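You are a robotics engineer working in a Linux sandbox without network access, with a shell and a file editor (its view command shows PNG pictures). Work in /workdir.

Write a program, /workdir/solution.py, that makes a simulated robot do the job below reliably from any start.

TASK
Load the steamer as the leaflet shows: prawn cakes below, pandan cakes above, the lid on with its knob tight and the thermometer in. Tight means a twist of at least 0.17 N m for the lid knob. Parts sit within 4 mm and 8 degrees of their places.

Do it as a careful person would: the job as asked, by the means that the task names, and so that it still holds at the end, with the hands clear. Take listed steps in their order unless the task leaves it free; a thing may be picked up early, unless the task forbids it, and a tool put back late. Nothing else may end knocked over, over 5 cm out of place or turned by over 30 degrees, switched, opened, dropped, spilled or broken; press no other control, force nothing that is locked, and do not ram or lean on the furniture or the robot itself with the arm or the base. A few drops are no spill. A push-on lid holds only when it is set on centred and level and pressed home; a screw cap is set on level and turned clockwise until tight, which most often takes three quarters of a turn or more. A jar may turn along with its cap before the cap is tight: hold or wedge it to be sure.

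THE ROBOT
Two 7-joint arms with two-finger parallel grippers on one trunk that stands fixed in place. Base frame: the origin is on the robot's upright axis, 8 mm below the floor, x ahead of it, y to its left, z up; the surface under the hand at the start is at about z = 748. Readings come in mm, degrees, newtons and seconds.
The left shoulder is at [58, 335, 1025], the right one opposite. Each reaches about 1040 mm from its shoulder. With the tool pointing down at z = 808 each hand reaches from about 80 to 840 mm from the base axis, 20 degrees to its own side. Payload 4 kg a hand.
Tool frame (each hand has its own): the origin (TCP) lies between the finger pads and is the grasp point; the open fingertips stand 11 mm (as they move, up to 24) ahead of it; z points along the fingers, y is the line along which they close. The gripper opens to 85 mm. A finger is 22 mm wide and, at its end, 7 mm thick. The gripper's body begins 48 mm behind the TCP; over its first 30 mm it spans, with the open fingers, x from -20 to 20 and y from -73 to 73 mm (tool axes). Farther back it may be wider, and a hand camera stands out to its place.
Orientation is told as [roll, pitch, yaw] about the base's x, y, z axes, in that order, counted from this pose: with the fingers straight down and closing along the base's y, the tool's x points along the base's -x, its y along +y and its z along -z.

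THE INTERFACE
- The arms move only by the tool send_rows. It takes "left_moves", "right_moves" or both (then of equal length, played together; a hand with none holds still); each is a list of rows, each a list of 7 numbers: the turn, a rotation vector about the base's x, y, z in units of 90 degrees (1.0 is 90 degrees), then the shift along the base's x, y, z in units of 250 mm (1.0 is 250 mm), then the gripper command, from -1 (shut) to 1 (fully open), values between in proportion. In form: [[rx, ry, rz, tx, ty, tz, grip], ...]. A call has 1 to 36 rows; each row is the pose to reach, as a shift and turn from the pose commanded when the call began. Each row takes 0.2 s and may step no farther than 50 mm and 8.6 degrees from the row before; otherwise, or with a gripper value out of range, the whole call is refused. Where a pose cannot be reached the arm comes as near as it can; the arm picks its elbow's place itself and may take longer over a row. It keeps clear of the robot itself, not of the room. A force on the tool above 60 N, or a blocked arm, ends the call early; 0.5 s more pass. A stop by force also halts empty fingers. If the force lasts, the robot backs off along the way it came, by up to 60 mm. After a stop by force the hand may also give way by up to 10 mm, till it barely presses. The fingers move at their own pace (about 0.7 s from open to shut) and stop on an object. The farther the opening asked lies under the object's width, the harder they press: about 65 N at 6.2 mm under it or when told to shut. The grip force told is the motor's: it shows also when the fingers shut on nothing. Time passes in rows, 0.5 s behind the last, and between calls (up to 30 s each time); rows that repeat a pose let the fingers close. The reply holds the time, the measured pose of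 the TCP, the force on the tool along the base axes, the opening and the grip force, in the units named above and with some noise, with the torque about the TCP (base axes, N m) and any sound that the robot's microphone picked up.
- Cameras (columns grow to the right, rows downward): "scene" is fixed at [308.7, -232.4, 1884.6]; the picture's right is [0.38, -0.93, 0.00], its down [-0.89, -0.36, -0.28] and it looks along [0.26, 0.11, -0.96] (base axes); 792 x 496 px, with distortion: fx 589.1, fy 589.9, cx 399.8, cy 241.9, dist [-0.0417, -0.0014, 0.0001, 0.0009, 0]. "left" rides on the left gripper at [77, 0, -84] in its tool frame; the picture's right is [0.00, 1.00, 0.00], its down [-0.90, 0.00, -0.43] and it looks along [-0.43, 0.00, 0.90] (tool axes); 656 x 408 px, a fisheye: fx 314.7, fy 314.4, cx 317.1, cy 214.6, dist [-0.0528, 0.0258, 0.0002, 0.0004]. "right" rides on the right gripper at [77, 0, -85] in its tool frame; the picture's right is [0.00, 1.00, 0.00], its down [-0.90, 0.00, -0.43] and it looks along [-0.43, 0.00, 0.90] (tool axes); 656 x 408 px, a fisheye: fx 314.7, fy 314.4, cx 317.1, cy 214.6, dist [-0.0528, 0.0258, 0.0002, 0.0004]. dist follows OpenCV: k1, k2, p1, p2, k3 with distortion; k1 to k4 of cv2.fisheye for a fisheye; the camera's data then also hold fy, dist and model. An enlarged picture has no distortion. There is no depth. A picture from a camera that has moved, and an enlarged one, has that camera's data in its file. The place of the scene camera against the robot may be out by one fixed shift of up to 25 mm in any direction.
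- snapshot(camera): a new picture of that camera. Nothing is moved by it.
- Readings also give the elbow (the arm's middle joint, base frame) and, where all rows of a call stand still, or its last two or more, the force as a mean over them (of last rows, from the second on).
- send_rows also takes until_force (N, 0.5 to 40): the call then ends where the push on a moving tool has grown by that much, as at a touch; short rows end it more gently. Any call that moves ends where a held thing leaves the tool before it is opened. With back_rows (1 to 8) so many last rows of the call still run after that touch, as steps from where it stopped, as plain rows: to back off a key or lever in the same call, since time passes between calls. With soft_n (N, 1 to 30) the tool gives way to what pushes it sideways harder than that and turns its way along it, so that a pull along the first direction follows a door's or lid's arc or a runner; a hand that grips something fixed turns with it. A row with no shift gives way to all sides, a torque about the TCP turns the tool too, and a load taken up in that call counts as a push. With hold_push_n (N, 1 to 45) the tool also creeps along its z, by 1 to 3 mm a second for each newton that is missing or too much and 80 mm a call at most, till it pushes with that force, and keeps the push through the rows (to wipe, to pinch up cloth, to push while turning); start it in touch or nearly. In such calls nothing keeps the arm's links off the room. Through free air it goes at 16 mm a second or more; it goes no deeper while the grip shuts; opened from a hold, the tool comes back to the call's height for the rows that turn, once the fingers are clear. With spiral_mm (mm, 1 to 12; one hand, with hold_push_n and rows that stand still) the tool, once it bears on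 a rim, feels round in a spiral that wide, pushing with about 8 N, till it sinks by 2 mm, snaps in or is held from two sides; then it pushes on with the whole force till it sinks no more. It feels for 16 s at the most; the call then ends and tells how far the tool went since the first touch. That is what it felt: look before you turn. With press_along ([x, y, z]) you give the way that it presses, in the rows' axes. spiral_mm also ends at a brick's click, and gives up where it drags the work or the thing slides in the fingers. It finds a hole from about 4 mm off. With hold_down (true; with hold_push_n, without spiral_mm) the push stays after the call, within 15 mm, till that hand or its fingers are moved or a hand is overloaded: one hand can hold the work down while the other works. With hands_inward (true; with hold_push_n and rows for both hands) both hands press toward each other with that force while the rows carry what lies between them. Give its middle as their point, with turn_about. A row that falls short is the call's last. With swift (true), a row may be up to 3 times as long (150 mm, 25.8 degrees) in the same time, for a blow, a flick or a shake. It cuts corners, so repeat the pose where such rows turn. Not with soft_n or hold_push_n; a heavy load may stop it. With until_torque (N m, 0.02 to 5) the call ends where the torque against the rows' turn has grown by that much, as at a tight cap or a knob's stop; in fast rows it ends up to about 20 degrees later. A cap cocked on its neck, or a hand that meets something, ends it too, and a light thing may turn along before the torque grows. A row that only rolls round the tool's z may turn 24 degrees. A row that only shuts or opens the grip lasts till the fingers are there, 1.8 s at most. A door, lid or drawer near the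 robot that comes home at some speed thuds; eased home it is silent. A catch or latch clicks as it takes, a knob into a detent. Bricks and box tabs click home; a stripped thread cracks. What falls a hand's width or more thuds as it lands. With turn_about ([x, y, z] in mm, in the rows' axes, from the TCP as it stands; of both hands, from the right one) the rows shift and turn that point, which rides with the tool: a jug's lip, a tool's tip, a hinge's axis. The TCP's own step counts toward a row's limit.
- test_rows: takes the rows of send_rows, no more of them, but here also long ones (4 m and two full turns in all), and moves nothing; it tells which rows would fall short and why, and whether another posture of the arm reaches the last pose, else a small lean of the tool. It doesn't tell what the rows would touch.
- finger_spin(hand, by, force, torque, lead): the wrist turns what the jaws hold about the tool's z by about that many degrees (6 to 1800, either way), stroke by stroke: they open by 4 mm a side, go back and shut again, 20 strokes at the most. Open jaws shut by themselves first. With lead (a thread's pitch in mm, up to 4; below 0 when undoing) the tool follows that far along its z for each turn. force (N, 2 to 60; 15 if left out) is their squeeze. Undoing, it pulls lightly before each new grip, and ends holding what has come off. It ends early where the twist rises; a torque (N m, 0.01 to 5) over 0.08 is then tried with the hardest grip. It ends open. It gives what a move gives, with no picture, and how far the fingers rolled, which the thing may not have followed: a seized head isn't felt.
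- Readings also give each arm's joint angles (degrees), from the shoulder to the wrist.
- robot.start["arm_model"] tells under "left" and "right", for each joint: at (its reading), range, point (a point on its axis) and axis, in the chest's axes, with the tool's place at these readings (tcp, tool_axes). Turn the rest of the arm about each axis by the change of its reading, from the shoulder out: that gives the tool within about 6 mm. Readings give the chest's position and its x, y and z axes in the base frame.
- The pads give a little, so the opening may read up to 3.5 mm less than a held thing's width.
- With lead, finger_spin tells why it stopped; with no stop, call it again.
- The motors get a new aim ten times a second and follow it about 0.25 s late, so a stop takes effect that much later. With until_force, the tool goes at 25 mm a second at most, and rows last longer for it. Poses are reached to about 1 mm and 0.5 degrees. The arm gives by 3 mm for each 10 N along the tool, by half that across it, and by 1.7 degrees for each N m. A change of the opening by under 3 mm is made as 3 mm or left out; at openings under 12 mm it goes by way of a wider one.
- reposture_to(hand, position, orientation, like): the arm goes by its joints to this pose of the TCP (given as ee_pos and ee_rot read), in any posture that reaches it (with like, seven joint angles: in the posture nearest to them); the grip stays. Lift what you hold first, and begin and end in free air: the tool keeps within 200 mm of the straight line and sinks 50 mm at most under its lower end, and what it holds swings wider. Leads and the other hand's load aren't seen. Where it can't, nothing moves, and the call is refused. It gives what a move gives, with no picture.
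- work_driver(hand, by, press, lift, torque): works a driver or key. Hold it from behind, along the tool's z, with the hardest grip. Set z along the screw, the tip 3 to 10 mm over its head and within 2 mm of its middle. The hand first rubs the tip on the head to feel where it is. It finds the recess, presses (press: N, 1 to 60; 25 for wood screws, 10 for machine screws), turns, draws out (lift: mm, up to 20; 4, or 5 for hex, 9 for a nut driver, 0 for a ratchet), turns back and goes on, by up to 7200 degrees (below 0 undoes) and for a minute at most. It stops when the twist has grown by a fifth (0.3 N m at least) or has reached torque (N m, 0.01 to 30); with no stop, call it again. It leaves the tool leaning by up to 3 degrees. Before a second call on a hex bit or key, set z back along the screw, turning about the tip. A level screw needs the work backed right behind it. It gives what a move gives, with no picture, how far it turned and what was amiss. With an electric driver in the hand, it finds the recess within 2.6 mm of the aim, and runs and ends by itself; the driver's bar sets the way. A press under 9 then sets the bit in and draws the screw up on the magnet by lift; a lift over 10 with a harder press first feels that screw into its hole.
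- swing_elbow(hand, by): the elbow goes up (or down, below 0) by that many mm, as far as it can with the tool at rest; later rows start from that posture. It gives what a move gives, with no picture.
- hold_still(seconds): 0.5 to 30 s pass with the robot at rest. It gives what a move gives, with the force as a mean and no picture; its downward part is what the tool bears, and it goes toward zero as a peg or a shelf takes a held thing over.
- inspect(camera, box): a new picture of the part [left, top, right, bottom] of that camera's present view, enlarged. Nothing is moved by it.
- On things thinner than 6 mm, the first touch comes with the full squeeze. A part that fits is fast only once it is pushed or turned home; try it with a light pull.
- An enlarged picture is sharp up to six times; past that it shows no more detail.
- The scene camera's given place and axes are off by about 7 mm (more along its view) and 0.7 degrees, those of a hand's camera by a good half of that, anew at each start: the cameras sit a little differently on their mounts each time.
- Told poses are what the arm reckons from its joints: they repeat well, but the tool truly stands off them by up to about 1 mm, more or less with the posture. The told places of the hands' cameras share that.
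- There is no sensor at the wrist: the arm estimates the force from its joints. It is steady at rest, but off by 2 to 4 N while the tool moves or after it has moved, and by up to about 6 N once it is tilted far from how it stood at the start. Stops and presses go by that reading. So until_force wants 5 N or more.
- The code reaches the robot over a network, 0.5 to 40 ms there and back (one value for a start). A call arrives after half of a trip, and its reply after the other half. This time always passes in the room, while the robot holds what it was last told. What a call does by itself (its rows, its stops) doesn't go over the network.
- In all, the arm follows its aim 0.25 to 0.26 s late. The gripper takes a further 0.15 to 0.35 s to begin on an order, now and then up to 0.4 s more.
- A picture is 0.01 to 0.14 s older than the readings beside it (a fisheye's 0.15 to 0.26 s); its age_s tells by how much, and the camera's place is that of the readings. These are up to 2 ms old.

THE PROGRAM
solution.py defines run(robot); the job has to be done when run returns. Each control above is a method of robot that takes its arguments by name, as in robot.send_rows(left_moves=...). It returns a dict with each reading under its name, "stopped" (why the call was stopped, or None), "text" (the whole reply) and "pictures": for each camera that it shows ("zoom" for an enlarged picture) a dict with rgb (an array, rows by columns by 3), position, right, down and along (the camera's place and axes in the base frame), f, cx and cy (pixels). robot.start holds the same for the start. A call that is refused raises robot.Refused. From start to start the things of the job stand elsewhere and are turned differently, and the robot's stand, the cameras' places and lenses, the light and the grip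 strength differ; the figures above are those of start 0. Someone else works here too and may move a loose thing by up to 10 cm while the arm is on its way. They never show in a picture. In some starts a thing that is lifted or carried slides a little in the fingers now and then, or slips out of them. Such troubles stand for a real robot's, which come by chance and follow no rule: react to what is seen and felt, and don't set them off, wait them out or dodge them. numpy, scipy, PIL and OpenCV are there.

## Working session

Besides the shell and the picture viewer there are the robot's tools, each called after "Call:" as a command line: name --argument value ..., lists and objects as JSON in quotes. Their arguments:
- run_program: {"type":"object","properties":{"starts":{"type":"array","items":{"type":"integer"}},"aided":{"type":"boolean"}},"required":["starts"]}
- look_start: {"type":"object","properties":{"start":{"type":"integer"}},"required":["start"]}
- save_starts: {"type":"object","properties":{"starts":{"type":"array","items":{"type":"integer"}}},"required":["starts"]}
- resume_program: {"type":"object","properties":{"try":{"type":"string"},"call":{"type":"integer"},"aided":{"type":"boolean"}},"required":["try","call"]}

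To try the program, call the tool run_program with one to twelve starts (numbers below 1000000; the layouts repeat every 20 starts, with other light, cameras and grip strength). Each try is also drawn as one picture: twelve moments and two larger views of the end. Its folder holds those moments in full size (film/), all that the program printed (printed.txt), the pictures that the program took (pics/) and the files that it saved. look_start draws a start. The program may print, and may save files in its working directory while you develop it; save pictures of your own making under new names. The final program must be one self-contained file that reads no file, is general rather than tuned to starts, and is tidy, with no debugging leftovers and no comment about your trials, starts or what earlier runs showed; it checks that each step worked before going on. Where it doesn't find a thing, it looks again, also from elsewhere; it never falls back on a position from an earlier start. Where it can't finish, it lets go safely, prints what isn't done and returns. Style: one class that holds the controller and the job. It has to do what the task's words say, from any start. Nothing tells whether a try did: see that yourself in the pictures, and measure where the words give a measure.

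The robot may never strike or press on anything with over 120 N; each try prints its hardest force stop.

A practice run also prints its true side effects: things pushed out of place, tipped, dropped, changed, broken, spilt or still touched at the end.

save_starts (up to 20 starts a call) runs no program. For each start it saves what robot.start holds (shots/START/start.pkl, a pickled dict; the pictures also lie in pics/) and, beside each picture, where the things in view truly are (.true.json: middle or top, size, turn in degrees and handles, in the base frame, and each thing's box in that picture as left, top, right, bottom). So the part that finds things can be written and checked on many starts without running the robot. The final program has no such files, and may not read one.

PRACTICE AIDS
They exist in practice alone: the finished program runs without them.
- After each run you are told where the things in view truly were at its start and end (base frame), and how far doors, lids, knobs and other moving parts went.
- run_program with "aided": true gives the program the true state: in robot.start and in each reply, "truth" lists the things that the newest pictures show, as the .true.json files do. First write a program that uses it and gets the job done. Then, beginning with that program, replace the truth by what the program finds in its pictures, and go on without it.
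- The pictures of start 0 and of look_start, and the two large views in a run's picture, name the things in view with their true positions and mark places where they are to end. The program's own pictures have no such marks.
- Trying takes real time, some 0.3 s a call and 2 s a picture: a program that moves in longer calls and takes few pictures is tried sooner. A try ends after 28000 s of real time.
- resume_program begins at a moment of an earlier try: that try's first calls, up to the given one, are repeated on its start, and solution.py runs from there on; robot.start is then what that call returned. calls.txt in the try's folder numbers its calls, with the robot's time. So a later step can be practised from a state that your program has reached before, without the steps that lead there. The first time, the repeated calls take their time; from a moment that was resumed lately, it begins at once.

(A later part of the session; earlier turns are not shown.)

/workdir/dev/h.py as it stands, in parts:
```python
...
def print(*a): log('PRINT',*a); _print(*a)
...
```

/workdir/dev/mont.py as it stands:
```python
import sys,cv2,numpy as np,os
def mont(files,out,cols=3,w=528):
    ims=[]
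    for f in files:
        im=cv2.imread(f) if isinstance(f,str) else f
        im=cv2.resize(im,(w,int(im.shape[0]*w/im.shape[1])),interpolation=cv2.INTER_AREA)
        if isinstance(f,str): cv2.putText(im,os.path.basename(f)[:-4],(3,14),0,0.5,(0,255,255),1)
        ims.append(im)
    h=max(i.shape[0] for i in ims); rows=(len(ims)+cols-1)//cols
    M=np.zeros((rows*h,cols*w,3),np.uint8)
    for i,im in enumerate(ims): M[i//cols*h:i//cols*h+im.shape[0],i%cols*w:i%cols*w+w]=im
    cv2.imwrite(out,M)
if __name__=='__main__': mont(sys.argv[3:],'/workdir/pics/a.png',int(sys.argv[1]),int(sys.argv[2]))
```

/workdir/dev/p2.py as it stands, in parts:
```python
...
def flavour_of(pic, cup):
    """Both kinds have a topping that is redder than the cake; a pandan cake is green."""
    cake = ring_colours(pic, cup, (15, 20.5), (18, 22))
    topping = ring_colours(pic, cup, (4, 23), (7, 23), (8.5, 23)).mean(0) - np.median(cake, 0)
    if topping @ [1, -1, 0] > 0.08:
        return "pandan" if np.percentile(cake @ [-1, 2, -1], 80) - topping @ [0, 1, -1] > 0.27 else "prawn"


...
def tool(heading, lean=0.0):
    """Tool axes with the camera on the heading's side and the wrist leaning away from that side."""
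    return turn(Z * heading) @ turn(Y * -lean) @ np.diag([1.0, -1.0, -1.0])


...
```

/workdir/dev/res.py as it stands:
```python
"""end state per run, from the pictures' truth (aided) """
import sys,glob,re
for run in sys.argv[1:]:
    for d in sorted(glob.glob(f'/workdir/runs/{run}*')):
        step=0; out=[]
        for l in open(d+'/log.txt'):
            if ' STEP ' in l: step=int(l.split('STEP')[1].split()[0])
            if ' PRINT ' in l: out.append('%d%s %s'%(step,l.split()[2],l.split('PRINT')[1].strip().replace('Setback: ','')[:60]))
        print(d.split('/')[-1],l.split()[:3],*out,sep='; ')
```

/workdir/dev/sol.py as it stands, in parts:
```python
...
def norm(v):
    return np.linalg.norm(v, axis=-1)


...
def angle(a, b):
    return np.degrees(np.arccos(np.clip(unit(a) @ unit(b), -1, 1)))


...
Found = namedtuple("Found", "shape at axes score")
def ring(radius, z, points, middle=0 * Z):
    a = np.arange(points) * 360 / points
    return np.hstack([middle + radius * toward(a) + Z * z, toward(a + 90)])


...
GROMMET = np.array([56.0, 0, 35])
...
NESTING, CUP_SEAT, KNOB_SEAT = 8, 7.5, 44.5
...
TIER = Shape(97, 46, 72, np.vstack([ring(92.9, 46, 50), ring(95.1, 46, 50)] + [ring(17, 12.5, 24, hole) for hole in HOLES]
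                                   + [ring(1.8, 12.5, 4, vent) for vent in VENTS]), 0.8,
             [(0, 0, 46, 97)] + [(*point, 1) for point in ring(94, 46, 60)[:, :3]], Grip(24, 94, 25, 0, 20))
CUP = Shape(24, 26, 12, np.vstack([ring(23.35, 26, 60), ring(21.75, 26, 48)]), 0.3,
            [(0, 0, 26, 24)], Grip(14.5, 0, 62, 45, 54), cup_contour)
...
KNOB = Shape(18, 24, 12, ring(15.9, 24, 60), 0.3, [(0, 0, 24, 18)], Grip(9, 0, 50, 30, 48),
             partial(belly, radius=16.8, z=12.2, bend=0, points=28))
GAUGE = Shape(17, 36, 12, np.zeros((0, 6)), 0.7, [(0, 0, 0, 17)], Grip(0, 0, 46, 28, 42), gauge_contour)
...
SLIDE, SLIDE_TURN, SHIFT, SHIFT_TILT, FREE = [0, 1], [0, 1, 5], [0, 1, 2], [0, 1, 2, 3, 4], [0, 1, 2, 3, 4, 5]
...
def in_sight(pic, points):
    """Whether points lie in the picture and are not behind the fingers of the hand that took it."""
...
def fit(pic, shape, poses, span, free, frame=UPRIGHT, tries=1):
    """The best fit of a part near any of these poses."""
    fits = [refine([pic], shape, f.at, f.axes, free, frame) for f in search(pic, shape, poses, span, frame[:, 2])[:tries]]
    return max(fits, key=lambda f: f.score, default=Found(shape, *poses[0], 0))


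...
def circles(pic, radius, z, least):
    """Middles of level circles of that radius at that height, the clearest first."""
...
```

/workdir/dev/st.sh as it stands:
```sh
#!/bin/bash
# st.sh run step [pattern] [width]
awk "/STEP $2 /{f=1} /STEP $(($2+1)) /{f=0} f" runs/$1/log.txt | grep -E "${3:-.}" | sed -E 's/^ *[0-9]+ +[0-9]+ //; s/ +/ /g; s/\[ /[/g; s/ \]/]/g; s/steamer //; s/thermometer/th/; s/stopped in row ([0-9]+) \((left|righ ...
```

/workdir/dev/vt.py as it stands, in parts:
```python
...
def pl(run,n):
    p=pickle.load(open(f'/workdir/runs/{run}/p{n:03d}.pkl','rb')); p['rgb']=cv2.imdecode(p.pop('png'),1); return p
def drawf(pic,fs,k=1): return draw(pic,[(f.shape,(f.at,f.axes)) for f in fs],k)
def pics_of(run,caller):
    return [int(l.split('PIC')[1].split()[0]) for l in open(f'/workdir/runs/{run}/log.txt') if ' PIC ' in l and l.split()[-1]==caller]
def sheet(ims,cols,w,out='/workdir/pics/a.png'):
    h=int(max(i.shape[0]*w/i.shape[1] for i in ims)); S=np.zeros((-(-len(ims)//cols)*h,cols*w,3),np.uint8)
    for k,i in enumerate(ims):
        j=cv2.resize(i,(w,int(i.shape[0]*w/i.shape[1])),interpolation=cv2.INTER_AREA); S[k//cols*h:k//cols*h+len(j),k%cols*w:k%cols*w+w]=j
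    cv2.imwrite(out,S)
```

Call:
run_program --starts '[2,6,8,10,15,16,18,19]' --aided true

```text
start 2: the program ran to its end; ended at 735 s after 441 calls; force stops 0; side effects: none; picture: runs/026_start2/film.png
truly, at the start (base frame, mm): steamer pot middle [514.0, -71.0, 770.0], turned -88.0 degrees; steamer tier middle [611.0, 151.0, 755.0], turned -92.0 degrees; prawn rice cake middle [368.0, 314.0, 745.0], turned -99.0 degrees; prawn rice cake middle [459.0, 124.0, 745.0], turned 18.0 degrees; prawn rice cake middle [356.0, 230.0, 745.0], turned -112.0 degrees; prawn rice cake middle [473.0, 367.0, 745.0], turned 57.0 degrees; prawn rice cake middle [569.0, 360.0, 745.0], turned 87.0 degrees; steamer tier middle [644.0, -328.0, 755.0], turned -88.0 degrees; pandan rice cake middle [369.0, 74.0, 745.0], turned 21.0 degrees; pandan rice cake middle [453.0, 222.0, 745.0], turned -45.0 degrees; pandan rice cake middle [347.0, 391.0, 745.0], turned -62.0 degrees; pandan rice cake middle [432.0, -267.0, 745.0], turned 175.0 degrees; pandan rice cake middle [343.0, -233.0, 745.0], turned -25.0 degrees; steamer lid middle [455.0, -437.0, 758.0], turned -88.0 degrees; thermometer middle [724.0, -459.0, 742.0], turned 102.0 degrees; lid knob middle [580.0, -576.0, 744.0], turned 25.0 degrees
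truly, at the end (base frame, mm): steamer pot middle [514.0, -71.0, 770.0], turned -88.0 degrees; steamer tier middle [514.0, -71.0, 823.0], turned -86.0 degrees; prawn rice cake middle [501.0, -122.0, 820.0], turned 156.0 degrees; steamer tier middle [514.0, -72.0, 861.0], turned -87.0 degrees; pandan rice cake middle [495.0, -22.0, 858.0], turned -35.0 degrees; pandan rice cake middle [501.0, -123.0, 858.0], turned 163.0 degrees; pandan rice cake middle [461.0, -76.0, 858.0], turned 1.0 degrees; pandan rice cake middle [559.0, -100.0, 858.0], turned 131.0 degrees; pandan rice cake middle [556.0, -38.0, 858.0], turned 27.0 degrees; steamer lid middle [515.0, -70.0, 902.0], turned -87.0 degrees; thermometer middle [518.0, -126.0, 902.0], turned 64.0 degrees; lid knob middle [515.0, -70.0, 928.0], turned 123.0 degrees; thermometer rest middle [628.0, -507.0, 749.0], turned -88.0 degrees; slotted steel die middle [441.0, -764.0, 742.0], turned -88.0 degrees; brass die middle [439.0, -854.0, 742.0], turned -88.0 degrees; wooden cradle middle [569.0, -860.0, 740.0], turned -88.0 degrees
The steamer is loaded.

start 6: the program ran to its end; ended at 753 s after 481 calls; force stops 0; side effects: none; picture: runs/026_start6/film.png
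truly, at the start (base frame, mm): steamer pot middle [515.0, 9.0, 783.0], turned -90.0 degrees; steamer tier middle [621.0, 226.0, 768.0], turned -88.0 degrees; prawn rice cake middle [374.0, 446.0, 758.0], turned -43.0 degrees; prawn rice cake middle [383.0, 305.0, 758.0], turned 136.0 degrees; prawn rice cake middle [464.0, 408.0, 758.0], turned -153.0 degrees; prawn rice cake middle [479.0, 329.0, 758.0], turned -1.0 degrees; prawn rice cake middle [586.0, 380.0, 758.0], turned 133.0 degrees; steamer tier middle [561.0, -233.0, 768.0], turned -90.0 degrees; pandan rice cake middle [570.0, 466.0, 758.0], turned 149.0 degrees; pandan rice cake middle [359.0, 170.0, 758.0], turned -104.0 degrees; pandan rice cake middle [467.0, 198.0, 758.0], turned -17.0 degrees; pandan rice cake middle [692.0, 55.0, 758.0], turned 103.0 degrees; pandan rice cake middle [391.0, -259.0, 758.0], turned 69.0 degrees; steamer lid middle [436.0, -511.0, 771.0], turned -167.0 degrees; thermometer middle [692.0, -412.0, 762.0], turned -12.0 degrees; lid knob middle [392.0, -187.0, 757.0], turned 75.0 degrees
truly, at the end (base frame, mm): steamer pot middle [515.0, 9.0, 783.0], turned -90.0 degrees; steamer tier middle [517.0, 10.0, 836.0], turned -90.0 degrees; prawn rice cake middle [500.0, -39.0, 833.0], turned -19.0 degrees; prawn rice cake middle [501.0, 60.0, 833.0], turned 76.0 degrees; prawn rice cake middle [559.0, 42.0, 833.0], turned -105.0 degrees; steamer tier middle [517.0, 11.0, 874.0], turned -90.0 degrees; pandan rice cake middle [502.0, 61.0, 871.0], turned 137.0 degrees; pandan rice cake middle [561.0, -21.0, 871.0], turned -129.0 degrees; pandan rice cake middle [465.0, 12.0, 871.0], turned 19.0 degrees; pandan rice cake middle [560.0, 43.0, 871.0], turned 79.0 degrees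; steamer lid middle [516.0, 11.0, 915.0], turned -90.0 degrees; thermometer middle [516.0, -45.0, 915.0], turned 62.0 degrees; lid knob middle [516.0, 11.0, 941.0], turned 111.0 degrees; thermometer rest middle [612.0, -431.0, 762.0], turned -90.0 degrees; slotted steel die middle [416.0, -680.0, 755.0], turned -90.0 degrees; wooden cradle middle [540.0, -781.0, 753.0], turned -90.0 degrees
Setback: the steamer is not where it was
The steamer is loaded.

start 8: the program crashed; ended at 703 s after 468 calls; force stops 0; side effects: steam knob is still touched; picture: runs/026_start8/film.png
truly, at the start (base frame, mm): steamer pot middle [526.0, -107.0, 778.0], turned -92.0 degrees; steamer tier middle [650.0, 151.0, 763.0], turned -107.0 degrees; prawn rice cake middle [409.0, 288.0, 753.0], turned -92.0 degrees; prawn rice cake middle [389.0, 50.0, 753.0], turned 114.0 degrees; prawn rice cake middle [469.0, 217.0, 753.0], turned -80.0 degrees; prawn rice cake middle [551.0, 364.0, 753.0], turned 41.0 degrees; prawn rice cake middle [385.0, 219.0, 753.0], turned 22.0 degrees; steamer tier middle [605.0, -335.0, 763.0], turned -92.0 degrees; pandan rice cake middle [470.0, 58.0, 753.0], turned -103.0 degrees; pandan rice cake middle [398.0, 360.0, 753.0], turned 63.0 degrees; pandan rice cake middle [485.0, 128.0, 753.0], turned -104.0 degrees; pandan rice cake middle [346.0, -148.0, 753.0], turned 22.0 degrees; pandan rice cake middle [461.0, -279.0, 753.0], turned -27.0 degrees; steamer lid middle [455.0, -579.0, 766.0], turned -103.0 degrees; thermometer middle [624.0, -499.0, 756.0], turned 150.0 degrees; lid knob middle [372.0, -373.0, 752.0], turned -36.0 degrees
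truly, at the end (base frame, mm): steamer pot middle [526.0, -107.0, 778.0], turned -92.0 degrees; steamer tier middle [526.0, -106.0, 831.0], turned -164.0 degrees; prawn rice cake middle [509.0, -157.0, 828.0], turned -154.0 degrees; prawn rice cake middle [570.0, -139.0, 828.0], turned -29.0 degrees; steamer tier middle [525.0, -105.0, 869.0], turned -93.0 degrees; pandan rice cake middle [567.0, -138.0, 866.0], turned -118.0 degrees; pandan rice cake middle [506.0, -155.0, 866.0], turned -168.0 degrees; pandan rice cake middle [512.0, -54.0, 866.0], turned -119.0 degrees; pandan rice cake middle [569.0, -76.0, 866.0], turned -5.0 degrees; pandan rice cake middle [472.0, -103.0, 866.0], turned -42.0 degrees; steamer lid middle [526.0, -107.0, 910.0], turned -92.0 degrees; thermometer middle [624.0, -499.0, 756.0], turned 150.0 degrees; lid knob middle [526.0, -107.0, 936.0], turned 3.0 degrees; steamer leaflet middle [839.0, -215.0, 872.0], turned -97.0 degrees
Setback: the lower tier is not where it was
Setback: the knob is nowhere to be seen
Traceback (most recent call last):
  File "solution.py", line 1311, in run
    try: me.run()
         ~~~~~~^^
  File "solution.py", line 1235, in run
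    while job and self.persist(*job[0][1:]):
                  ~~~~~~~~~~~~^^^^^^^^^^^^^
  File "solution.py", line 1290, in persist
    log('STEP',S['step'],getattr(step,'func',step).__name__); r=super().persist(step,tries)
                                                                ~~~~~~~~~~~~~~~^^^^^^^^^^^^
  File "solution.py", line 1211, in persist
    if step():
       ~~~~^^
  File "solution.py", line 1133, in straighten_lid
    self.release("right")
    ~~~~~~~~~~~~^^^^^^^^^
  File "solution.py", line 889, in release
    self.set_opening(hand, self.parts[self.part_with(hand)].shape.grip.loose)
                                      ~~~~~~~~~~~~~~^^^^^^
  File "solution.py", line 831, in part_with
    part, name = self.in_hand(hand), self.held.pop(hand)[0]
                 ~~~~~~~~~~~~^^^^^^
  File "solution.py", line 824, in in_hand
    return self.parts[name]._replace(at=at + axes @ offset, axes=axes @ turned)
           ~~~~~~~~~~^^^^^^
KeyError: 'knob'

start 10: the program ran to its end; ended at 1390 s after 796 calls; force stops 0; side effects: none; picture: runs/026_start10/film.png
truly, at the start (base frame, mm): steamer pot middle [433.0, 2.0, 768.0], turned 96.0 degrees; steamer tier middle [581.0, 265.0, 753.0], turned -86.0 degrees; prawn rice cake middle [389.0, 381.0, 743.0], turned -162.0 degrees; prawn rice cake middle [326.0, 296.0, 743.0], turned -107.0 degrees; prawn rice cake middle [379.0, 149.0, 743.0], turned -82.0 degrees; prawn rice cake middle [436.0, 313.0, 743.0], turned -79.0 degrees; prawn rice cake middle [316.0, 447.0, 743.0], turned -1.0 degrees; steamer tier middle [592.0, -206.0, 753.0], turned -80.0 degrees; pandan rice cake middle [476.0, 461.0, 743.0], turned 110.0 degrees; pandan rice cake middle [324.0, 215.0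, 743.0], turned 73.0 degrees; pandan rice cake middle [409.0, 223.0, 743.0], turned -84.0 degrees; pandan rice cake middle [366.0, -152.0, 743.0], turned 156.0 degrees; pandan rice cake middle [431.0, -258.0, 743.0], turned -33.0 degrees; steamer lid middle [463.0, -508.0, 756.0], turned 180.0 degrees; thermometer middle [767.0, -341.0, 747.0], turned -43.0 degrees; lid knob middle [715.0, -496.0, 742.0], turned -126.0 degrees
truly, at the end (base frame, mm): steamer pot middle [433.0, 2.0, 768.0], turned 96.0 degrees; steamer tier middle [433.0, 2.0, 821.0], turned -84.0 degrees; prawn rice cake middle [411.0, 51.0, 818.0], turned 132.0 degrees; prawn rice cake middle [380.0, -4.0, 818.0], turned -90.0 degrees; prawn rice cake middle [422.0, -49.0, 818.0], turned 116.0 degrees; prawn rice cake middle [478.0, -24.0, 818.0], turned -49.0 degrees; prawn rice cake middle [316.0, 447.0, 743.0], turned -1.0 degrees; steamer tier middle [592.0, -206.0, 753.0], turned -80.0 degrees; pandan rice cake middle [476.0, 461.0, 743.0], turned 110.0 degrees; pandan rice cake middle [324.0, 215.0, 743.0], turned 73.0 degrees; pandan rice cake middle [409.0, 223.0, 743.0], turned -84.0 degrees; pandan rice cake middle [366.0, -152.0, 743.0], turned 156.0 degrees; pandan rice cake middle [431.0, -258.0, 743.0], turned -33.0 degrees; steamer lid middle [463.0, -508.0, 756.0], turned 180.0 degrees; thermometer middle [767.0, -341.0, 747.0], turned -43.0 degrees; lid knob middle [715.0, -496.0, 742.0], turned -126.0 degrees
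Setback: no more prawn cakes are to be seen
Setback: no more prawn cakes are to be seen
Setback: no more prawn cakes are to be seen
Setback: no more prawn cakes are to be seen
Setback: no more prawn cakes are to be seen
Setback: no more prawn cakes are to be seen
Setback: no more prawn cakes are to be seen
Setback: no more prawn cakes are to be seen
Setback: no more prawn cakes are to be seen
Setback: no more prawn cakes are to be seen
Not done: the prawn cakes, the upper tier, the pandan cakes, the lid, the knob, tightening the knob, straightening the lid, the thermometer

start 15: the program ran to its end; ended at 657 s after 410 calls; force stops 0; side effects: none; picture: runs/026_start15/film.png
truly, at the start (base frame, mm): steamer pot middle [573.0, -40.0, 772.0], turned -85.0 degrees; steamer tier middle [665.0, 233.0, 757.0], turned -88.0 degrees; prawn rice cake middle [432.0, 111.0, 747.0], turned -170.0 degrees; prawn rice cake middle [397.0, 307.0, 747.0], turned 26.0 degrees; prawn rice cake middle [430.0, 388.0, 747.0], turned 154.0 degrees; prawn rice cake middle [664.0, 419.0, 747.0], turned -28.0 degrees; prawn rice cake middle [584.0, 384.0, 747.0], turned -108.0 degrees; steamer tier middle [673.0, -256.0, 757.0], turned -88.0 degrees; pandan rice cake middle [518.0, 208.0, 747.0], turned -68.0 degrees; pandan rice cake middle [508.0, 287.0, 747.0], turned -102.0 degrees; pandan rice cake middle [509.0, 123.0, 747.0], turned -169.0 degrees; pandan rice cake middle [519.0, -192.0, 747.0], turned -76.0 degrees; pandan rice cake middle [444.0, -230.0, 747.0], turned -29.0 degrees; steamer lid middle [547.0, -467.0, 760.0], turned -92.0 degrees; thermometer middle [872.0, -392.0, 744.0], turned -64.0 degrees; lid knob middle [773.0, -410.0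, 746.0], turned -102.0 degrees
truly, at the end (base frame, mm): steamer pot middle [573.0, -40.0, 772.0], turned -85.0 degrees; steamer tier middle [573.0, -41.0, 825.0], turned -83.0 degrees; prawn rice cake middle [551.0, 7.0, 822.0], turned 137.0 degrees; steamer tier middle [573.0, -39.0, 863.0], turned -84.0 degrees; pandan rice cake middle [613.0, -3.0, 860.0], turned -73.0 degrees; pandan rice cake middle [521.0, -45.0, 860.0], turned -119.0 degrees; pandan rice cake middle [551.0, 8.0, 860.0], turned 65.0 degrees; pandan rice cake middle [562.0, -91.0, 860.0], turned 62.0 degrees; pandan rice cake middle [619.0, -65.0, 860.0], turned -70.0 degrees; steamer lid middle [571.0, -40.0, 904.0], turned -83.0 degrees; thermometer middle [577.0, -95.0, 904.0], turned 93.0 degrees; lid knob middle [571.0, -40.0, 930.0], turned -63.0 degrees; thermometer rest middle [694.0, -470.0, 756.0], turned -88.0 degrees; slotted steel die middle [508.0, -728.0, 744.0], turned -88.0 degrees; brass die middle [507.0, -818.0, 744.0], turned -88.0 degrees
The steamer is loaded.

start 16: the program ran to its end; ended at 760 s after 459 calls; force stops 0; side effects: none; picture: runs/026_start16/film.png
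truly, at the start (base frame, mm): steamer pot middle [596.0, 47.0, 770.0], turned -82.0 degrees; steamer tier middle [658.0, 269.0, 755.0], turned -87.0 degrees; prawn rice cake middle [420.0, 224.0, 745.0], turned 91.0 degrees; prawn rice cake middle [398.0, 418.0, 745.0], turned -49.0 degrees; prawn rice cake middle [489.0, 360.0, 745.0], turned 115.0 degrees; prawn rice cake middle [568.0, 479.0, 745.0], turned 0.0 degrees; prawn rice cake middle [780.0, 441.0, 745.0], turned -63.0 degrees; steamer tier middle [696.0, -186.0, 755.0], turned -85.0 degrees; pandan rice cake middle [488.0, 447.0, 745.0], turned -102.0 degrees; pandan rice cake middle [405.0, 115.0, 745.0], turned 139.0 degrees; pandan rice cake middle [496.0, 226.0, 745.0], turned 83.0 degrees; pandan rice cake middle [527.0, -115.0, 745.0], turned 134.0 degrees; pandan rice cake middle [488.0, -217.0, 745.0], turned 46.0 degrees; steamer lid middle [530.0, -445.0, 758.0], turned -79.0 degrees; thermometer middle [844.0, -365.0, 742.0], turned 177.0 degrees; lid knob middle [764.0, -483.0, 743.0], turned 66.0 degrees
truly, at the end (base frame, mm): steamer pot middle [596.0, 47.0, 770.0], turned -82.0 degrees; steamer tier middle [596.0, 46.0, 823.0], turned -80.0 degrees; prawn rice cake middle [633.0, 85.0, 820.0], turned 105.0 degrees; steamer tier middle [596.0, 47.0, 861.0], turned -79.0 degrees; pandan rice cake middle [570.0, 91.0, 858.0], turned 174.0 degrees; pandan rice cake middle [632.0, 85.0, 858.0], turned 173.0 degrees; pandan rice cake middle [644.0, 24.0, 858.0], turned 59.0 degrees; pandan rice cake middle [589.0, -6.0, 858.0], turned -155.0 degrees; pandan rice cake middle [546.0, 37.0, 858.0], turned 37.0 degrees; steamer lid middle [597.0, 46.0, 902.0], turned -81.0 degrees;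 thermometer middle [607.0, -10.0, 902.0], turned 51.0 degrees; lid knob middle [597.0, 46.0, 927.0], turned 112.0 degrees; thermometer rest middle [706.0, -397.0, 749.0], turned -87.0 degrees; slotted steel die middle [526.0, -658.0, 742.0], turned -87.0 degrees; brass die middle [526.0, -748.0, 742.0], turned -87.0 degrees
Setback: the thermometer does not go into its place
The steamer is loaded.

start 18: the program ran to its end; ended at 781 s after 491 calls; force stops 1, the hardest at 60 N; side effects: none; picture: runs/026_start18/film.png
truly, at the start (base frame, mm): steamer pot middle [456.0, -116.0, 783.0], turned -96.0 degrees; steamer tier middle [541.0, 96.0, 768.0], turned -94.0 degrees; prawn rice cake middle [351.0, 253.0, 758.0], turned 25.0 degrees; prawn rice cake middle [366.0, 79.0, 758.0], turned 178.0 degrees; prawn rice cake middle [460.0, 279.0, 758.0], turned -149.0 degrees; prawn rice cake middle [281.0, -94.0, 758.0], turned -83.0 degrees; prawn rice cake middle [362.0, 339.0, 758.0], turned 115.0 degrees; steamer tier middle [532.0, -363.0, 768.0], turned -91.0 degrees; pandan rice cake middle [698.0, 199.0, 758.0], turned -100.0 degrees; pandan rice cake middle [384.0, 164.0, 758.0], turned -35.0 degrees; pandan rice cake middle [288.0, 143.0, 758.0], turned 34.0 degrees; pandan rice cake middle [275.0, -174.0, 758.0], turned 77.0 degrees; pandan rice cake middle [294.0, -271.0, 758.0], turned -59.0 degrees; steamer lid middle [354.0, -462.0, 771.0], turned -91.0 degrees; thermometer middle [486.0, -644.0, 756.0], turned -61.0 degrees; lid knob middle [647.0, -515.0, 757.0], turned -149.0 degrees
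truly, at the end (base frame, mm): steamer pot middle [457.0, -114.0, 783.0], turned -96.0 degrees; steamer tier middle [457.0, -115.0, 836.0], turned -95.0 degrees; prawn rice cake middle [497.0, -149.0, 833.0], turned 180.0 degrees; steamer tier middle [458.0, -115.0, 874.0], turned -24.0 degrees; pandan rice cake middle [406.0, -110.0, 871.0], turned -91.0 degrees; pandan rice cake middle [437.0, -162.0, 871.0], turned -128.0 degrees; pandan rice cake middle [447.0, -65.0, 871.0], turned -8.0 degrees; pandan rice cake middle [498.0, -150.0, 871.0], turned 108.0 degrees; pandan rice cake middle [503.0, -91.0, 871.0], turned -10.0 degrees; steamer lid middle [457.0, -115.0, 915.0], turned -96.0 degrees; thermometer middle [451.0, -170.0, 915.0], turned 27.0 degrees; lid knob middle [457.0, -115.0, 941.0], turned -111.0 degrees; thermometer rest middle [520.0, -553.0, 762.0], turned -93.0 degrees; slotted steel die middle [312.0, -792.0, 755.0], turned -93.0 degrees; wooden cradle middle [431.0, -899.0, 753.0], turned -93.0 degrees
The steamer is loaded.

start 19: the program ran to its end; ended at 1131 s after 654 calls; force stops 0; side effects: none; picture: runs/026_start19/film.png
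truly, at the start (base frame, mm): steamer pot middle [528.0, -111.0, 775.0], turned -90.0 degrees; steamer tier middle [668.0, 105.0, 760.0], turned -89.0 degrees; prawn rice cake middle [425.0, 300.0, 750.0], turned -96.0 degrees; prawn rice cake middle [410.0, 178.0, 750.0], turned 77.0 degrees; prawn rice cake middle [500.0, 335.0, 750.0], turned 5.0 degrees; prawn rice cake middle [679.0, 323.0, 750.0], turned 166.0 degrees; prawn rice cake middle [518.0, 247.0, 750.0], turned -62.0 degrees; steamer tier middle [634.0, -334.0, 760.0], turned -93.0 degrees; pandan rice cake middle [431.0, 377.0, 750.0], turned -5.0 degrees; pandan rice cake middle [484.0, 41.0, 750.0], turned 109.0 degrees; pandan rice cake middle [485.0, 153.0, 750.0], turned -99.0 degrees; pandan rice cake middle [495.0, -278.0, 750.0], turned -169.0 degrees; pandan rice cake middle [397.0, -342.0, 750.0], turned 81.0 degrees; steamer lid middle [484.0, -491.0, 763.0], turned -95.0 degrees; thermometer middle [599.0, -664.0, 747.0], turned -95.0 degrees; lid knob middle [716.0, -503.0, 749.0], turned 128.0 degrees
truly, at the end (base frame, mm): steamer pot middle [528.0, -109.0, 775.0], turned -90.0 degrees; steamer tier middle [527.0, -108.0, 828.0], turned -89.0 degrees; prawn rice cake middle [570.0, -140.0, 825.0], turned -54.0 degrees; steamer tier middle [528.0, -108.0, 866.0], turned -89.0 degrees; pandan rice cake middle [570.0, -77.0, 863.0], turned -87.0 degrees; pandan rice cake middle [572.0, -139.0, 863.0], turned 99.0 degrees; pandan rice cake middle [511.0, -59.0, 863.0], turned -145.0 degrees; pandan rice cake middle [476.0, -109.0, 863.0], turned -120.0 degrees; pandan rice cake middle [513.0, -158.0, 863.0], turned 154.0 degrees; steamer lid middle [528.0, -106.0, 907.0],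 turned -90.0 degrees; thermometer middle [528.0, -163.0, 907.0], turned 50.0 degrees; lid knob middle [528.0, -106.0, 933.0], turned 162.0 degrees; thermometer rest middle [635.0, -549.0, 754.0], turned -93.0 degrees; slotted steel die middle [428.0, -789.0, 747.0], turned -93.0 degrees; brass die middle [419.0, -879.0, 747.0], turned -93.0 degrees; wooden cradle middle [548.0, -895.0, 745.0], turned -93.0 degrees
Setback: the thermometer does not go into its place
Setback: the thermometer does not go into its place
Setback: the thermometer does not go into its place
Setback: the thermometer does not go into its place
Setback: the thermometer does not go into its place
The steamer is loaded.
```

```bash
cd /workdir; python3 dev/res.py 026_start{6,8,16,19}; dev/st.sh 026_start8 8 "fit|look_closely l|look_closely li|PRINT|seat" 130 | grep -v PIC | head -30; grep -B4 -A1 "passed its limit" runs/026_start18/log.txt | sed -E 's/ +/ /g' | cut -c1-260; grep -B3 "PRINT Setback" runs/026_start6/log.txt | cut -c1-150
```

```text
026_start6; ['913', '753', '#481']; 4#142 the steamer is not where it was; 11#481 The steamer is loaded.
026_start8; []; 3#52 the lower tier is not where it was; 8#353 the knob is nowhere to be seen
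026_start16; ['886', '760', '#459']; 11#426 the thermometer does not go into its place; 11#459 The steamer is loaded.
026_start19; ['1443', '1131', '#654']; 11#429 the thermometer does not go into its place; 11#477 the thermometer does not go into its place; 11#526 the thermometer does not go into its place; 11#572 the thermometer does not go into its place; 11#621 the thermometer does not go into its place; 11#654 The steamer is loaded.
#267 fit set_knob lid knob [521.1 -112.2 928] yaw 0.0 tilt 0.0 score 0.21 ERR [149.1 260.8 188] yaw 0.0 ttilt 0
#284 locate look_closely lid knob [372.1 -372.5 739.5] yaw 0.0 tilt 0.0 score 0.89 ERR [0.1 0.5 -0.5] yaw 0.0 ttilt 0
#286 fit look_closely lid knob [372.5 -372.4 739.5] yaw 0.0 tilt 0.0 score 0.91 ERR [0.5 0.6 -0.5] yaw 0.0 ttilt 0
#289 fit grasp lid knob [372.8 -372.4 739.5] yaw -0.0 tilt 0.0 score 0.84 ERR [0.8 0.6 -0.5] yaw 0.0 ttilt 0
#295 fit in_fingers lid knob [524.7 -106.1 952.5] yaw 36.2 tilt 0.3 score 0.89 ERR [0.8 0.9 -1.5] yaw 0.0 ttilt 0
#295 fit in_fingers lid knob [524.7 -106.1 952.5] yaw 36.2 tilt 0.3 score 0.89 ERR [0.8 0.9 -1.5] yaw 0.0 ttilt 0
#296 fit steady_top lid [524.1 -105.9 883.5] yaw -94.7 tilt 0.0 score 0.70 ERR [0.1 0.1 -0.5] yaw -0.7 ttilt 0
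#297 r move<seat [524.6 -106.6 971.8] h24 l0 e [0.5 -0.3 -0.3] 0.4 F [-0.3 -1 0.9] M0.22 o 34.8 29.1 j [17 32 -14 77 7 72 -7] 
#298 r move<seat [524.7 -106.8 958.8] h24 l0 e [0.6 -0.5 0.7] 0.4 F [-1.6 -1.3 1.7] M0.16 o 34.8 29.1 j [17 33 -14 78 8 70 -7] 
#303 fit set_knob lid knob [523.9 -107.6 928] yaw 0.0 tilt 0.0 score 0.54 ERR [-0.1 -0.6 -0] yaw 0.0 ttilt 0
#305 locate look_closely lid knob [522.3 -112.1 883.5] yaw 0.0 tilt 0.0 score 0.27 ERR [-1.7 -5.1 -44.5] yaw 0.0 ttilt 0
#353 PRINT Setback: the knob is nowhere to be seen
#360 fit set_knob lid knob [524.2 -106.8 928] yaw 0.0 tilt 0.0 score 0.82 ERR [0.2 0.2 -0] yaw 0.0 ttilt 0
 521 516 #301 l round_knob<tighten [ 456.8 -115.1 964.8] h52 l0 e [-0.3 -0.2 -0.2] 0.6 F [ 1.2 2. -0.5] M0.14 o 48.4 0.0 j [ 74 54 69 60 -50 92 -71] GIVE [0.4 0.8] -1.7 S0
 522 518 #302 r move<set_opening [ 448.9 -182.4 939.4] h-97 l55 e [0.4 0.8 0.5] 0.3 F [-1.5 0.2 1.5] M-0.22 o 18.0 0.3 j [ -3 31 18 120 -68 73 -29] 
 525 519 #303 l move<set_opening [ 457. -115.1 965.2] h52 l0 e [-0.1 -0.2 0.2] 0.6 F [ 1.2 1.7 -0.6] M0.15 o 33.9 30.4 j [ 74 54 69 60 -50 92 -71] 
 528 520 #304 l round_knob<stroke [ 457. -115.1 965.2] h52 l0 e [-0.1 -0.2 3.2] 0.6 F [0.5 2.2 4. ] M0.15 o 33.9 30.7 j [ 74 54 69 60 -50 92 -71] GIVE [0.3 0.8] -1.5 S0
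 532 521 #305 l round_knob<stroke [ 458.3 -114.8 966.8] h48 l0 e [1.2 0.1 4.8] 163.6 F [2.1 0.6 1.8] M-0.02 o 33.9 25.7 j [ 73 54 66 59 -48 92 -70] stopped in row 3 (left hand): the force on the tool passed its limit at 60 N (the readings are from after the GI
 537 522 #306 l round_knob<stroke [ 457.8 -114.2 966.1] h44 l0 e [1.6 0.8 4.1] 0.2 F [3.9 1.3 7.4] M0.20 o 33.9 26.2 j [ 73 53 66 59 -47 92 -66] GIVE [0.2 0.8] -2.6 S4
 215   232 #141 PIC 47 left look_closely
 220   232 #141     locate look_closely steamer tier [516.3   8.9 814.4] yaw 53.7 tilt 0.4 score 0.66 ERR [0.2 0.1 1.4] yaw -0.3 ttilt 0
 221   232 #142 PIC 48 left find_cake
 221   232 #142 PRINT Setback: the steamer is not where it was
```

```bash
cd /workdir; dev/st.sh 026_start19 11 "" 150 | awk '/regard/{f=1} f' | head -26;  dev/st.sh 026_start19 11 "in_fingers|look_closely lid" 150 | uniq; dev/st.sh 026_start16 11 "in_fingers|look_closely lid" 150 | uniq; dev/st.sh 026_start19 10 "look_closely lid"; dev/st.sh 026_start16 10 "look_closely lid"
```

```text
#407 PIC 108 right regard
#407 fit in_fingers th [526.9 -167.2 962.5] yaw -60.2 tilt 1.1 score 0.86 ERR [-0.2 -1 -2.5] yaw 0.0 ttilt 1
#407 fit in_fingers th [529.5 -171.8 954.2] yaw -60.2 tilt 3.5 score 0.86 ERR [3 -6.7 -10.8] yaw 0.0 ttilt 1
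#408 r move<seat [520.7 -155.5 962.1] h-60 l66 e [-0.4 -0.3 -0.5] 0.3 F [-0.1 0.2 -1] M0.10 o 32.7 47.2 j [90 75 83 90 -8 62 -85] 
#409 r move<seat [520.4 -155.6 949.4] h-60 l67 e [-0.7 -0.4 22.8] 0.2 F [-0.9 -0.2 -0.1] M0.09 o 32.7 47.6 j [90 76 82 90 -9 62 -85] TOUCH
#410 r move<seat [520.3 -155.6 953.6] h-60 l67 e [-0.1 0 0.2] 0.0 F [-0.6 -0.5 -1.4] M0.02 o 32.7 47.7 j [90 76 83 90 -8 62 -85] 
#411 r move<seat [522.8 -154.9 962.5] h-60 l66 e [0.2 0.3 -0.1] 0.2 F [-1.6 -0.8 -0.8] M0.14 o 32.7 47.7 j [90 75 83 90 -8 62 -85] 
#412 r move<seat [522.7 -155.2 949.6] h-60 l67 e [0.1 -0 23] 0.2 F [-0.9 -1 1.8] M0.28 o 32.7 47.2 j [90 76 82 90 -9 62 -86] TOUCH
#413 r move<seat [522.5 -154.6 953.9] h-60 l67 e [-0.2 0.6 0.3] 0.0 F [-2.5 -0.1 -0.8] M0.40 o 32.7 47.4 j [90 76 83 90 -8 62 -85] 
#414 r move<seat [522.4 -153.1 962.1] h-60 l66 e [0.6 0.8 -0.5] 0.2 F [-1.5 -0.2 -2.4] M0.18 o 32.7 47.6 j [90 75 83 89 -8 62 -85] 
#415 r move<seat [522.1 -154.7 949.5] h-60 l66 e [0.3 -0.8 22.9] 0.3 F [0.3 -1.7 -1.1] M0.30 o 32.7 46.7 j [90 76 82 90 -9 62 -85] TOUCH
#416 r move<seat [522 -153.5 953.1] h-60 l66 e [-0.1 1.2 -0.4] 0.2 F [0.1 -1.3 -2] M0.16 o 32.7 47.6 j [90 75 82 90 -8 62 -85] 
#417 r move<seat [520.1 -152.7 962.2] h-60 l66 e [-0.2 1.2 -0.4] 0.4 F [-0.1 -1.1 -0.5] M0.09 o 32.7 47.0 j [90 75 83 90 -8 62 -85] 
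#418 r move<seat [520.4 -153.1 949.3] h-60 l67 e [0.1 0.8 22.7] 0.4 F [-0.8 -0.7 1.2] M0.18 o 32.7 47.5 j [90 76 82 90 -9 62 -86] TOUCH
#419 r move<seat [519.8 -152.1 953.3] h-60 l67 e [-0.6 1 0] 0.2 F [0.4 -0.1 -0.7] M0.02 o 32.7 47.0 j [90 76 82 90 -8 62 -86] 
#420 r move<seat [519.7 -154.1 962.3] h-60 l66 e [0.1 1.1 -0.3] 0.2 F [-1.8 0 -1.3] M0.25 o 32.7 47.6 j [90 75 83 90 -8 62 -85] 
#421 r move<seat [520.1 -154.1 949.2] h-60 l66 e [0.5 1.1 22.6] 0.4 F [-1.7 -0.6 -0.8] M0.38 o 32.7 46.9 j [90 76 82 90 -8 61 -86] TOUCH
#422 r move<seat [519.3 -154.8 953.4] h-60 l66 e [-0.8 -0.7 0.2] 0.4 F [-1.2 0.4 -2] M0.13 o 32.7 47.2 j [90 75 82 90 -8 62 -85] 
#423 r move<seat [519.3 -157.5 963] h-60 l66 e [-1 -1 0.4] 0.5 F [-0.3 0.7 -2.4] M-0.05 o 32.7 47.3 j [90 75 83 90 -7 62 -85] 
#424 r move<seat [519.1 -157.1 954.3] h-60 l67 e [-1.2 -0.6 27.7] 0.6 F [-1.1 0.9 -1.7] M0.26 o 32.7 46.9 j [90 76 82 90 -8 62 -86] TOUCH
#425 r move<seat [518.9 -157.2 958.4] h-60 l67 e [-0.2 -0.1 0.1] 0.1 F [-1.6 0.7 -0.3] M0.19 o 32.7 47.4 j [90 75 82 90 -8 62 -86] 
#426 r move<seat [522.6 -156.7 962.9] h-60 l66 e [0.8 -0.2 0.3] 0.3 F [-1.1 0 -1.5] M0.12 o 32.7 47.3 j [90 74 83 90 -7 62 -85] 
#427 r move<seat [521.4 -156 949.2] h-60 l66 e [-0.4 0.5 22.6] 0.5 F [-3.2 0.5 0.1] M0.40 o 32.7 46.6 j [90 75 82 90 -8 61 -86] TOUCH
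#428 r move<seat [522.3 -156.5 953.5] h-60 l66 e [0.9 -0.5 0.3] 0.2 F [-2 0.3 -2.2] M0.30 o 32.7 47.2 j [90 75 82 90 -8 61 -86] 
#429 r move<seat [522 -156.7 973.2] h-60 l66 e [0.6 -0.7 0] 0.0 F [-1.6 0.2 -1.9] M0.27 o 32.7 47.5 j [90 73 83 90 -6 62 -84] 
#429 PRINT Setback: the th does not go into its place
#407 fit in_fingers th [526.9 -167.2 962.5] yaw -60.2 tilt 1.1 score 0.86 ERR [-0.2 -1 -2.5] yaw 0.0 ttilt 1
#407 fit in_fingers th [529.5 -171.8 954.2] yaw -60.2 tilt 3.5 score 0.86 ERR [3 -6.7 -10.8] yaw 0.0 ttilt 1
#455 fit in_fingers th [529.1 -164.1 962.3] yaw -59.6 tilt 3.7 score 0.84 ERR [-0.4 -0.3 -0.6] yaw 0.0 ttilt 3
#455 fit in_fingers th [530.8 -167.1 956] yaw -59.6 tilt 4.2 score 0.84 ERR [1.2 -3.2 -7] yaw 0.0 ttilt 3
#504 fit in_fingers th [527.8 -164.7 963.5] yaw -60.0 tilt 1.4 score 0.85 ERR [-0.4 -0.4 -2.5] yaw 0.0 ttilt 1
#504 fit in_fingers th [529.2 -167.5 958.8] yaw -60.0 tilt 0.8 score 0.82 ERR [1 -3.4 -7.2] yaw 0.0 ttilt 1
#550 fit in_fingers th [528.9 -162.9 963] yaw -59.7 tilt 1.3 score 0.86 ERR [-0.2 -0.6 -2] yaw 0.0 ttilt 1
#550 fit in_fingers th [532 -168.4 953.3] yaw -59.7 tilt 7.3 score 0.89 ERR [4 -8.1 -11.6] yaw 0.0 ttilt 1
#599 fit in_fingers th [529.5 -162.3 963.8] yaw -60.1 tilt 2.1 score 0.83 ERR [0.2 -0.9 -1.2] yaw 0.0 ttilt 2
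#599 fit in_fingers th [532.5 -168 952.4] yaw -60.0 tilt 3.6 score 0.87 ERR [3.9 -7.8 -12.5] yaw 0.0 ttilt 2
#647 fit in_fingers th [527.4 -161.9 965] yaw 96.0 tilt 0.5 score 0.80 ERR [0.4 0.9 -0] yaw 0.0 ttilt 1
#647 fit in_fingers th [527.5 -161.8 964.5] yaw 96.0 tilt 0.5 score 0.80 ERR [0.5 1.1 -0.5] yaw 0.0 ttilt 1
#404 fit in_fingers th [607.1 -9.1 958.9] yaw -47.9 tilt 1.3 score 0.84 ERR [0.9 -0.8 -2.1] yaw 0.0 ttilt 1
#404 fit in_fingers th [610.6 -13.5 949.9] yaw -47.9 tilt 4.6 score 0.87 ERR [5.5 -6.4 -11] yaw 0.0 ttilt 1
#450 fit in_fingers th [606.5 -9.8 961.4] yaw 107.9 tilt 0.4 score 0.86 ERR [-0.6 0.3 0.4] yaw 0.0 ttilt 1
```

```bash
cd /workdir/dev; cat > u6.py <<'E'
from vt import *
ims=[]
for run,k in(('026_start19',-2),('026_start19',-1),('026_start16',-2),('026_start2',-1)):
    p=pl(run,pics_of(run,'regard')[k]); ims.append(drawf(p,[Found(GAUGE,*p['held'],1)]))
p=pl('026_start6',46); ims.append(drawf(p,[Found(TIER,*p['top'],1)]))
p=pl('026_start8',pics_of('026_start8','set_knob')[2]); ims.append(drawf(p,[Found(KNOB,p['top'][0]+Z*KNOB_SEAT,UPRIGHT,1)]))
for run in('026_start19','026_start2'):
    p=pl(run,pics_of(run,'gauge_in')[-1]); ims.append(drawf(p,[Found(GAUGE,p['top'][0]+p['top'][1]@GROMMET+Z*6,tool(0),1)]))
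sheet(ims,4,480)
E
python3 u6.py; cd ..; grep -B14 "PRINT Setback" runs/026_start6/log.txt | sed -E 's/ +/ /g'| cut -c1-130 | head -8
```

```text
 205 220 #132 fit steady_top steamer tier [515.8 8. 814.4] yaw 53.7 tilt 0.0 score 0.39 ERR [-0.2 -1. 1.4] yaw -0.3 ttilt 0
 207 223 #133 l move<seat [498.7 -45.9 872.9] h-108 l15 e [ 0.6 0.4 -0.6] 0.3 F [-1.2 1.3 0.4] M0.12 o 47.5 12.8 j [ 41 51 -14 62 
 209 224 #134 l move<seat [498.5 -46.4 859. ] h-108 l15 e [ 0.4 -0.1 1.5] 0.3 F [-1.3 0.8 3.3] M0.12 o 47.5 12.9 j [ 41 52 -14 63 
 210 226 #135 l move<set_opening [498.6 -46.5 856.9] h-108 l15 e [ 0.5 -0.2 -0.6] 0.2 F [-1.4 0.3 -0.3] M0.08 o 53.5 0.0 j [ 42 53
 210 227 #136 l move<release [498.1 -46.6 893.5] h-108 l15 e [ 0. -0.3 0. ] 0.2 F [-0.6 1. -0.4] M-0.16 o 53.5 0.0 j [ 42 50 -14 6
 211 227 #137 PIC 46 left load_cake
 211 227 #137 fit steady_top steamer tier [515.1 7.4 814.4] yaw 53.7 tilt 0.0 score 0.24 ERR [-0.9 -1.6 1.4] yaw -0.3 ttilt 0
 211 227 #137 TRACE ['fill', 'load_cake', 'steady_top'] the steamer is not where it was
```

View /workdir/pics/a.png

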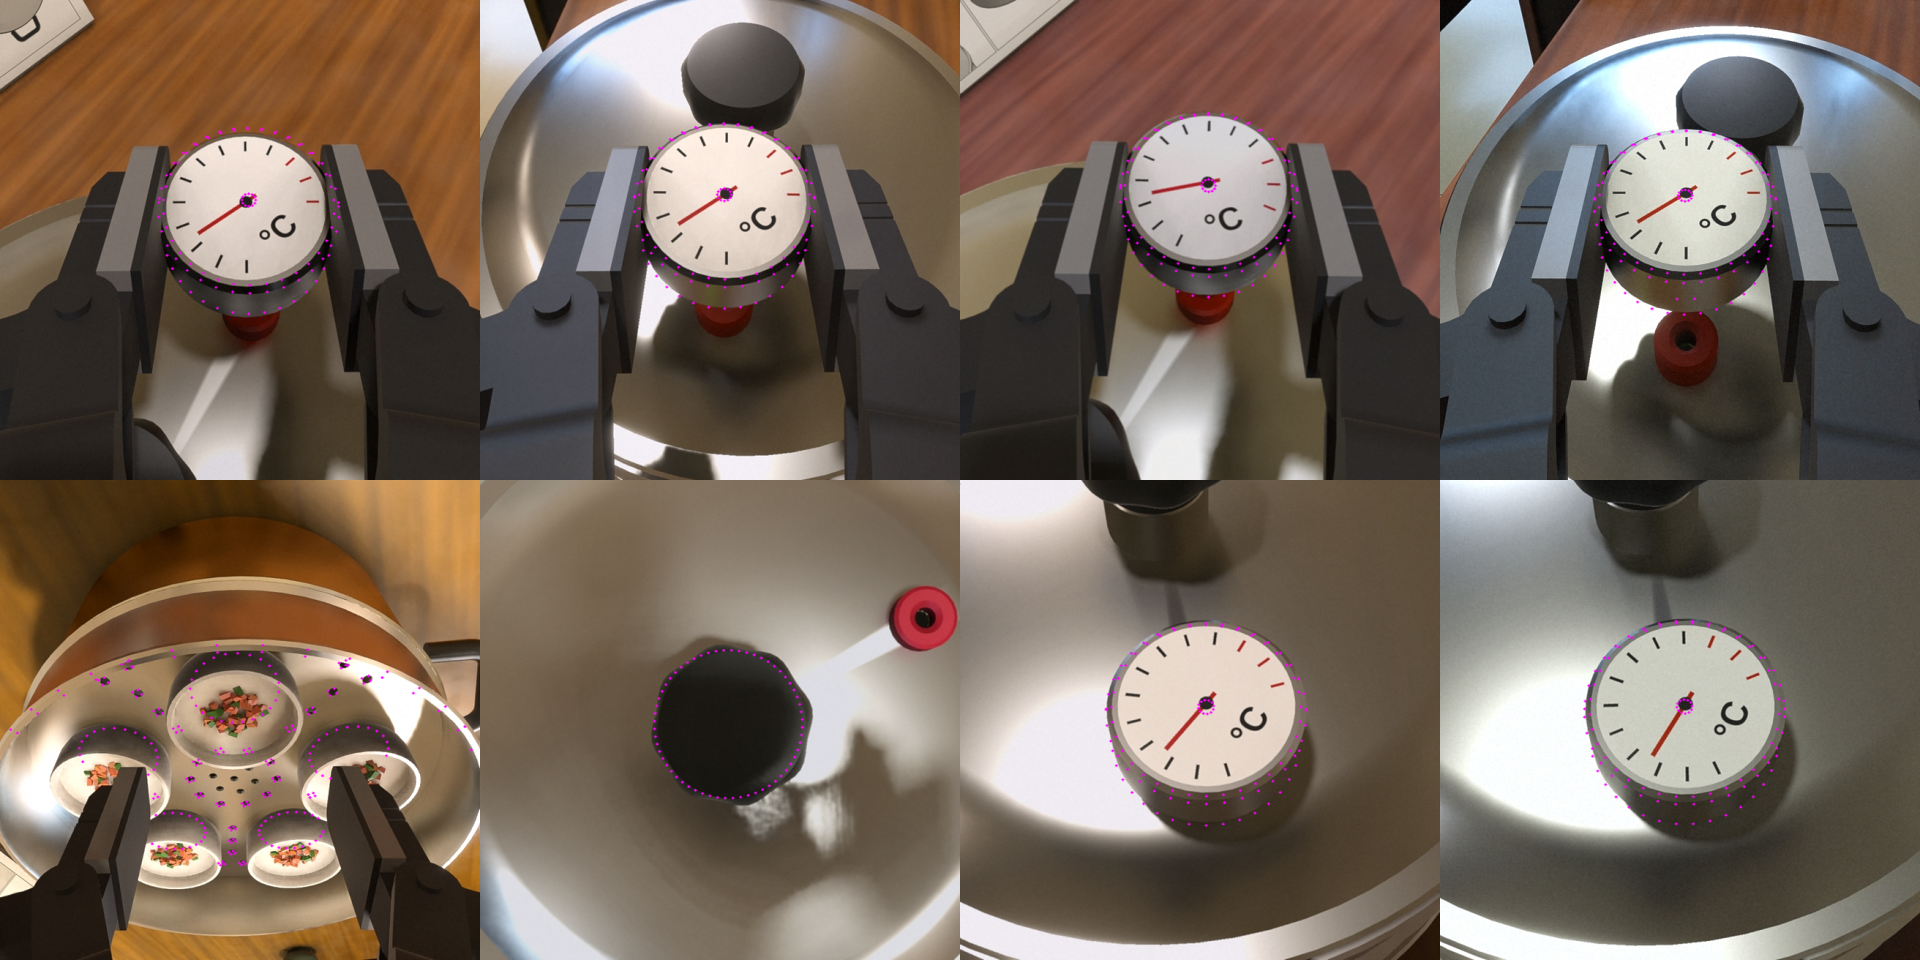

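```bash
cd /workdir/dev; grep -h "fit set_knob" ../runs/02[3-6]*/log.txt | sed -E 's/.*score ([-0-9.]+).*/\1/' | sort -n | tr '\n' ' '; cat > u6.py <<'E'
from vt import *
run='026_start10'; ims=[]
for n in pics_of(run,'sweep')[:34]:
    p=pl(run,n); m=np.array([316,447,p['table']+26])
    if not in_sight(p,m[None])[0]: continue
    cs=circles(p,23.3,p['table']+26,0.5); k=norm(cs-m).argmin() if len(cs) else None
    cup=fit(p,CUP,[(m-Z*26,UPRIGHT)],3,SLIDE)
    print(n,p['position'],k,k is not None and norm(cs[k]-m).round(),'ang %.0f'%angle(Z,p['position']-m),in_sight(p,m+ring(20,0,12)[:,:3]).all(),'%.2f'%cup.score,flavour_of(p,cup))
    ims.append(drawf(p,[cup]))
sheet(ims[1:7],3,600)
E
python3 u6.py
```

```text
0.11 0.12 0.13 0.13 0.14 0.14 0.15 0.15 0.15 0.15 0.16 0.16 0.17 0.17 0.18 0.18 0.18 0.19 0.20 0.20 0.21 0.21 0.21 0.21 0.23 0.25 0.28 0.39 0.42 0.46 0.54 0.78 0.78 0.78 0.79 0.82 0.84 0.85 0.86 0.87 0.88 0.88 0.88 0.89 0.90 0.90 0.90 0.91 0.91 0.91 0.92 0.93 0.93 0.93 0.94 0.94 0.94 0.95 0.95 0.96 Traceback (most recent call last):
  File "/workdir/dev/u6.py", line 10, in <module>
    sheet(ims[1:7],3,600)
    ~~~~~^^^^^^^^^^^^^^^^
  File "/workdir/dev/vt.py", line 38, in sheet
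    h=int(max(i.shape[0]*w/i.shape[1] for i in ims)); S=np.zeros((-(-len(ims)//cols)*h,cols*w,3),np.uint8)
          ~~~^^^^^^^^^^^^^^^^^^^^^^^^^^^^^^^^^^^^^^
ValueError: max() iterable argument is empty
```

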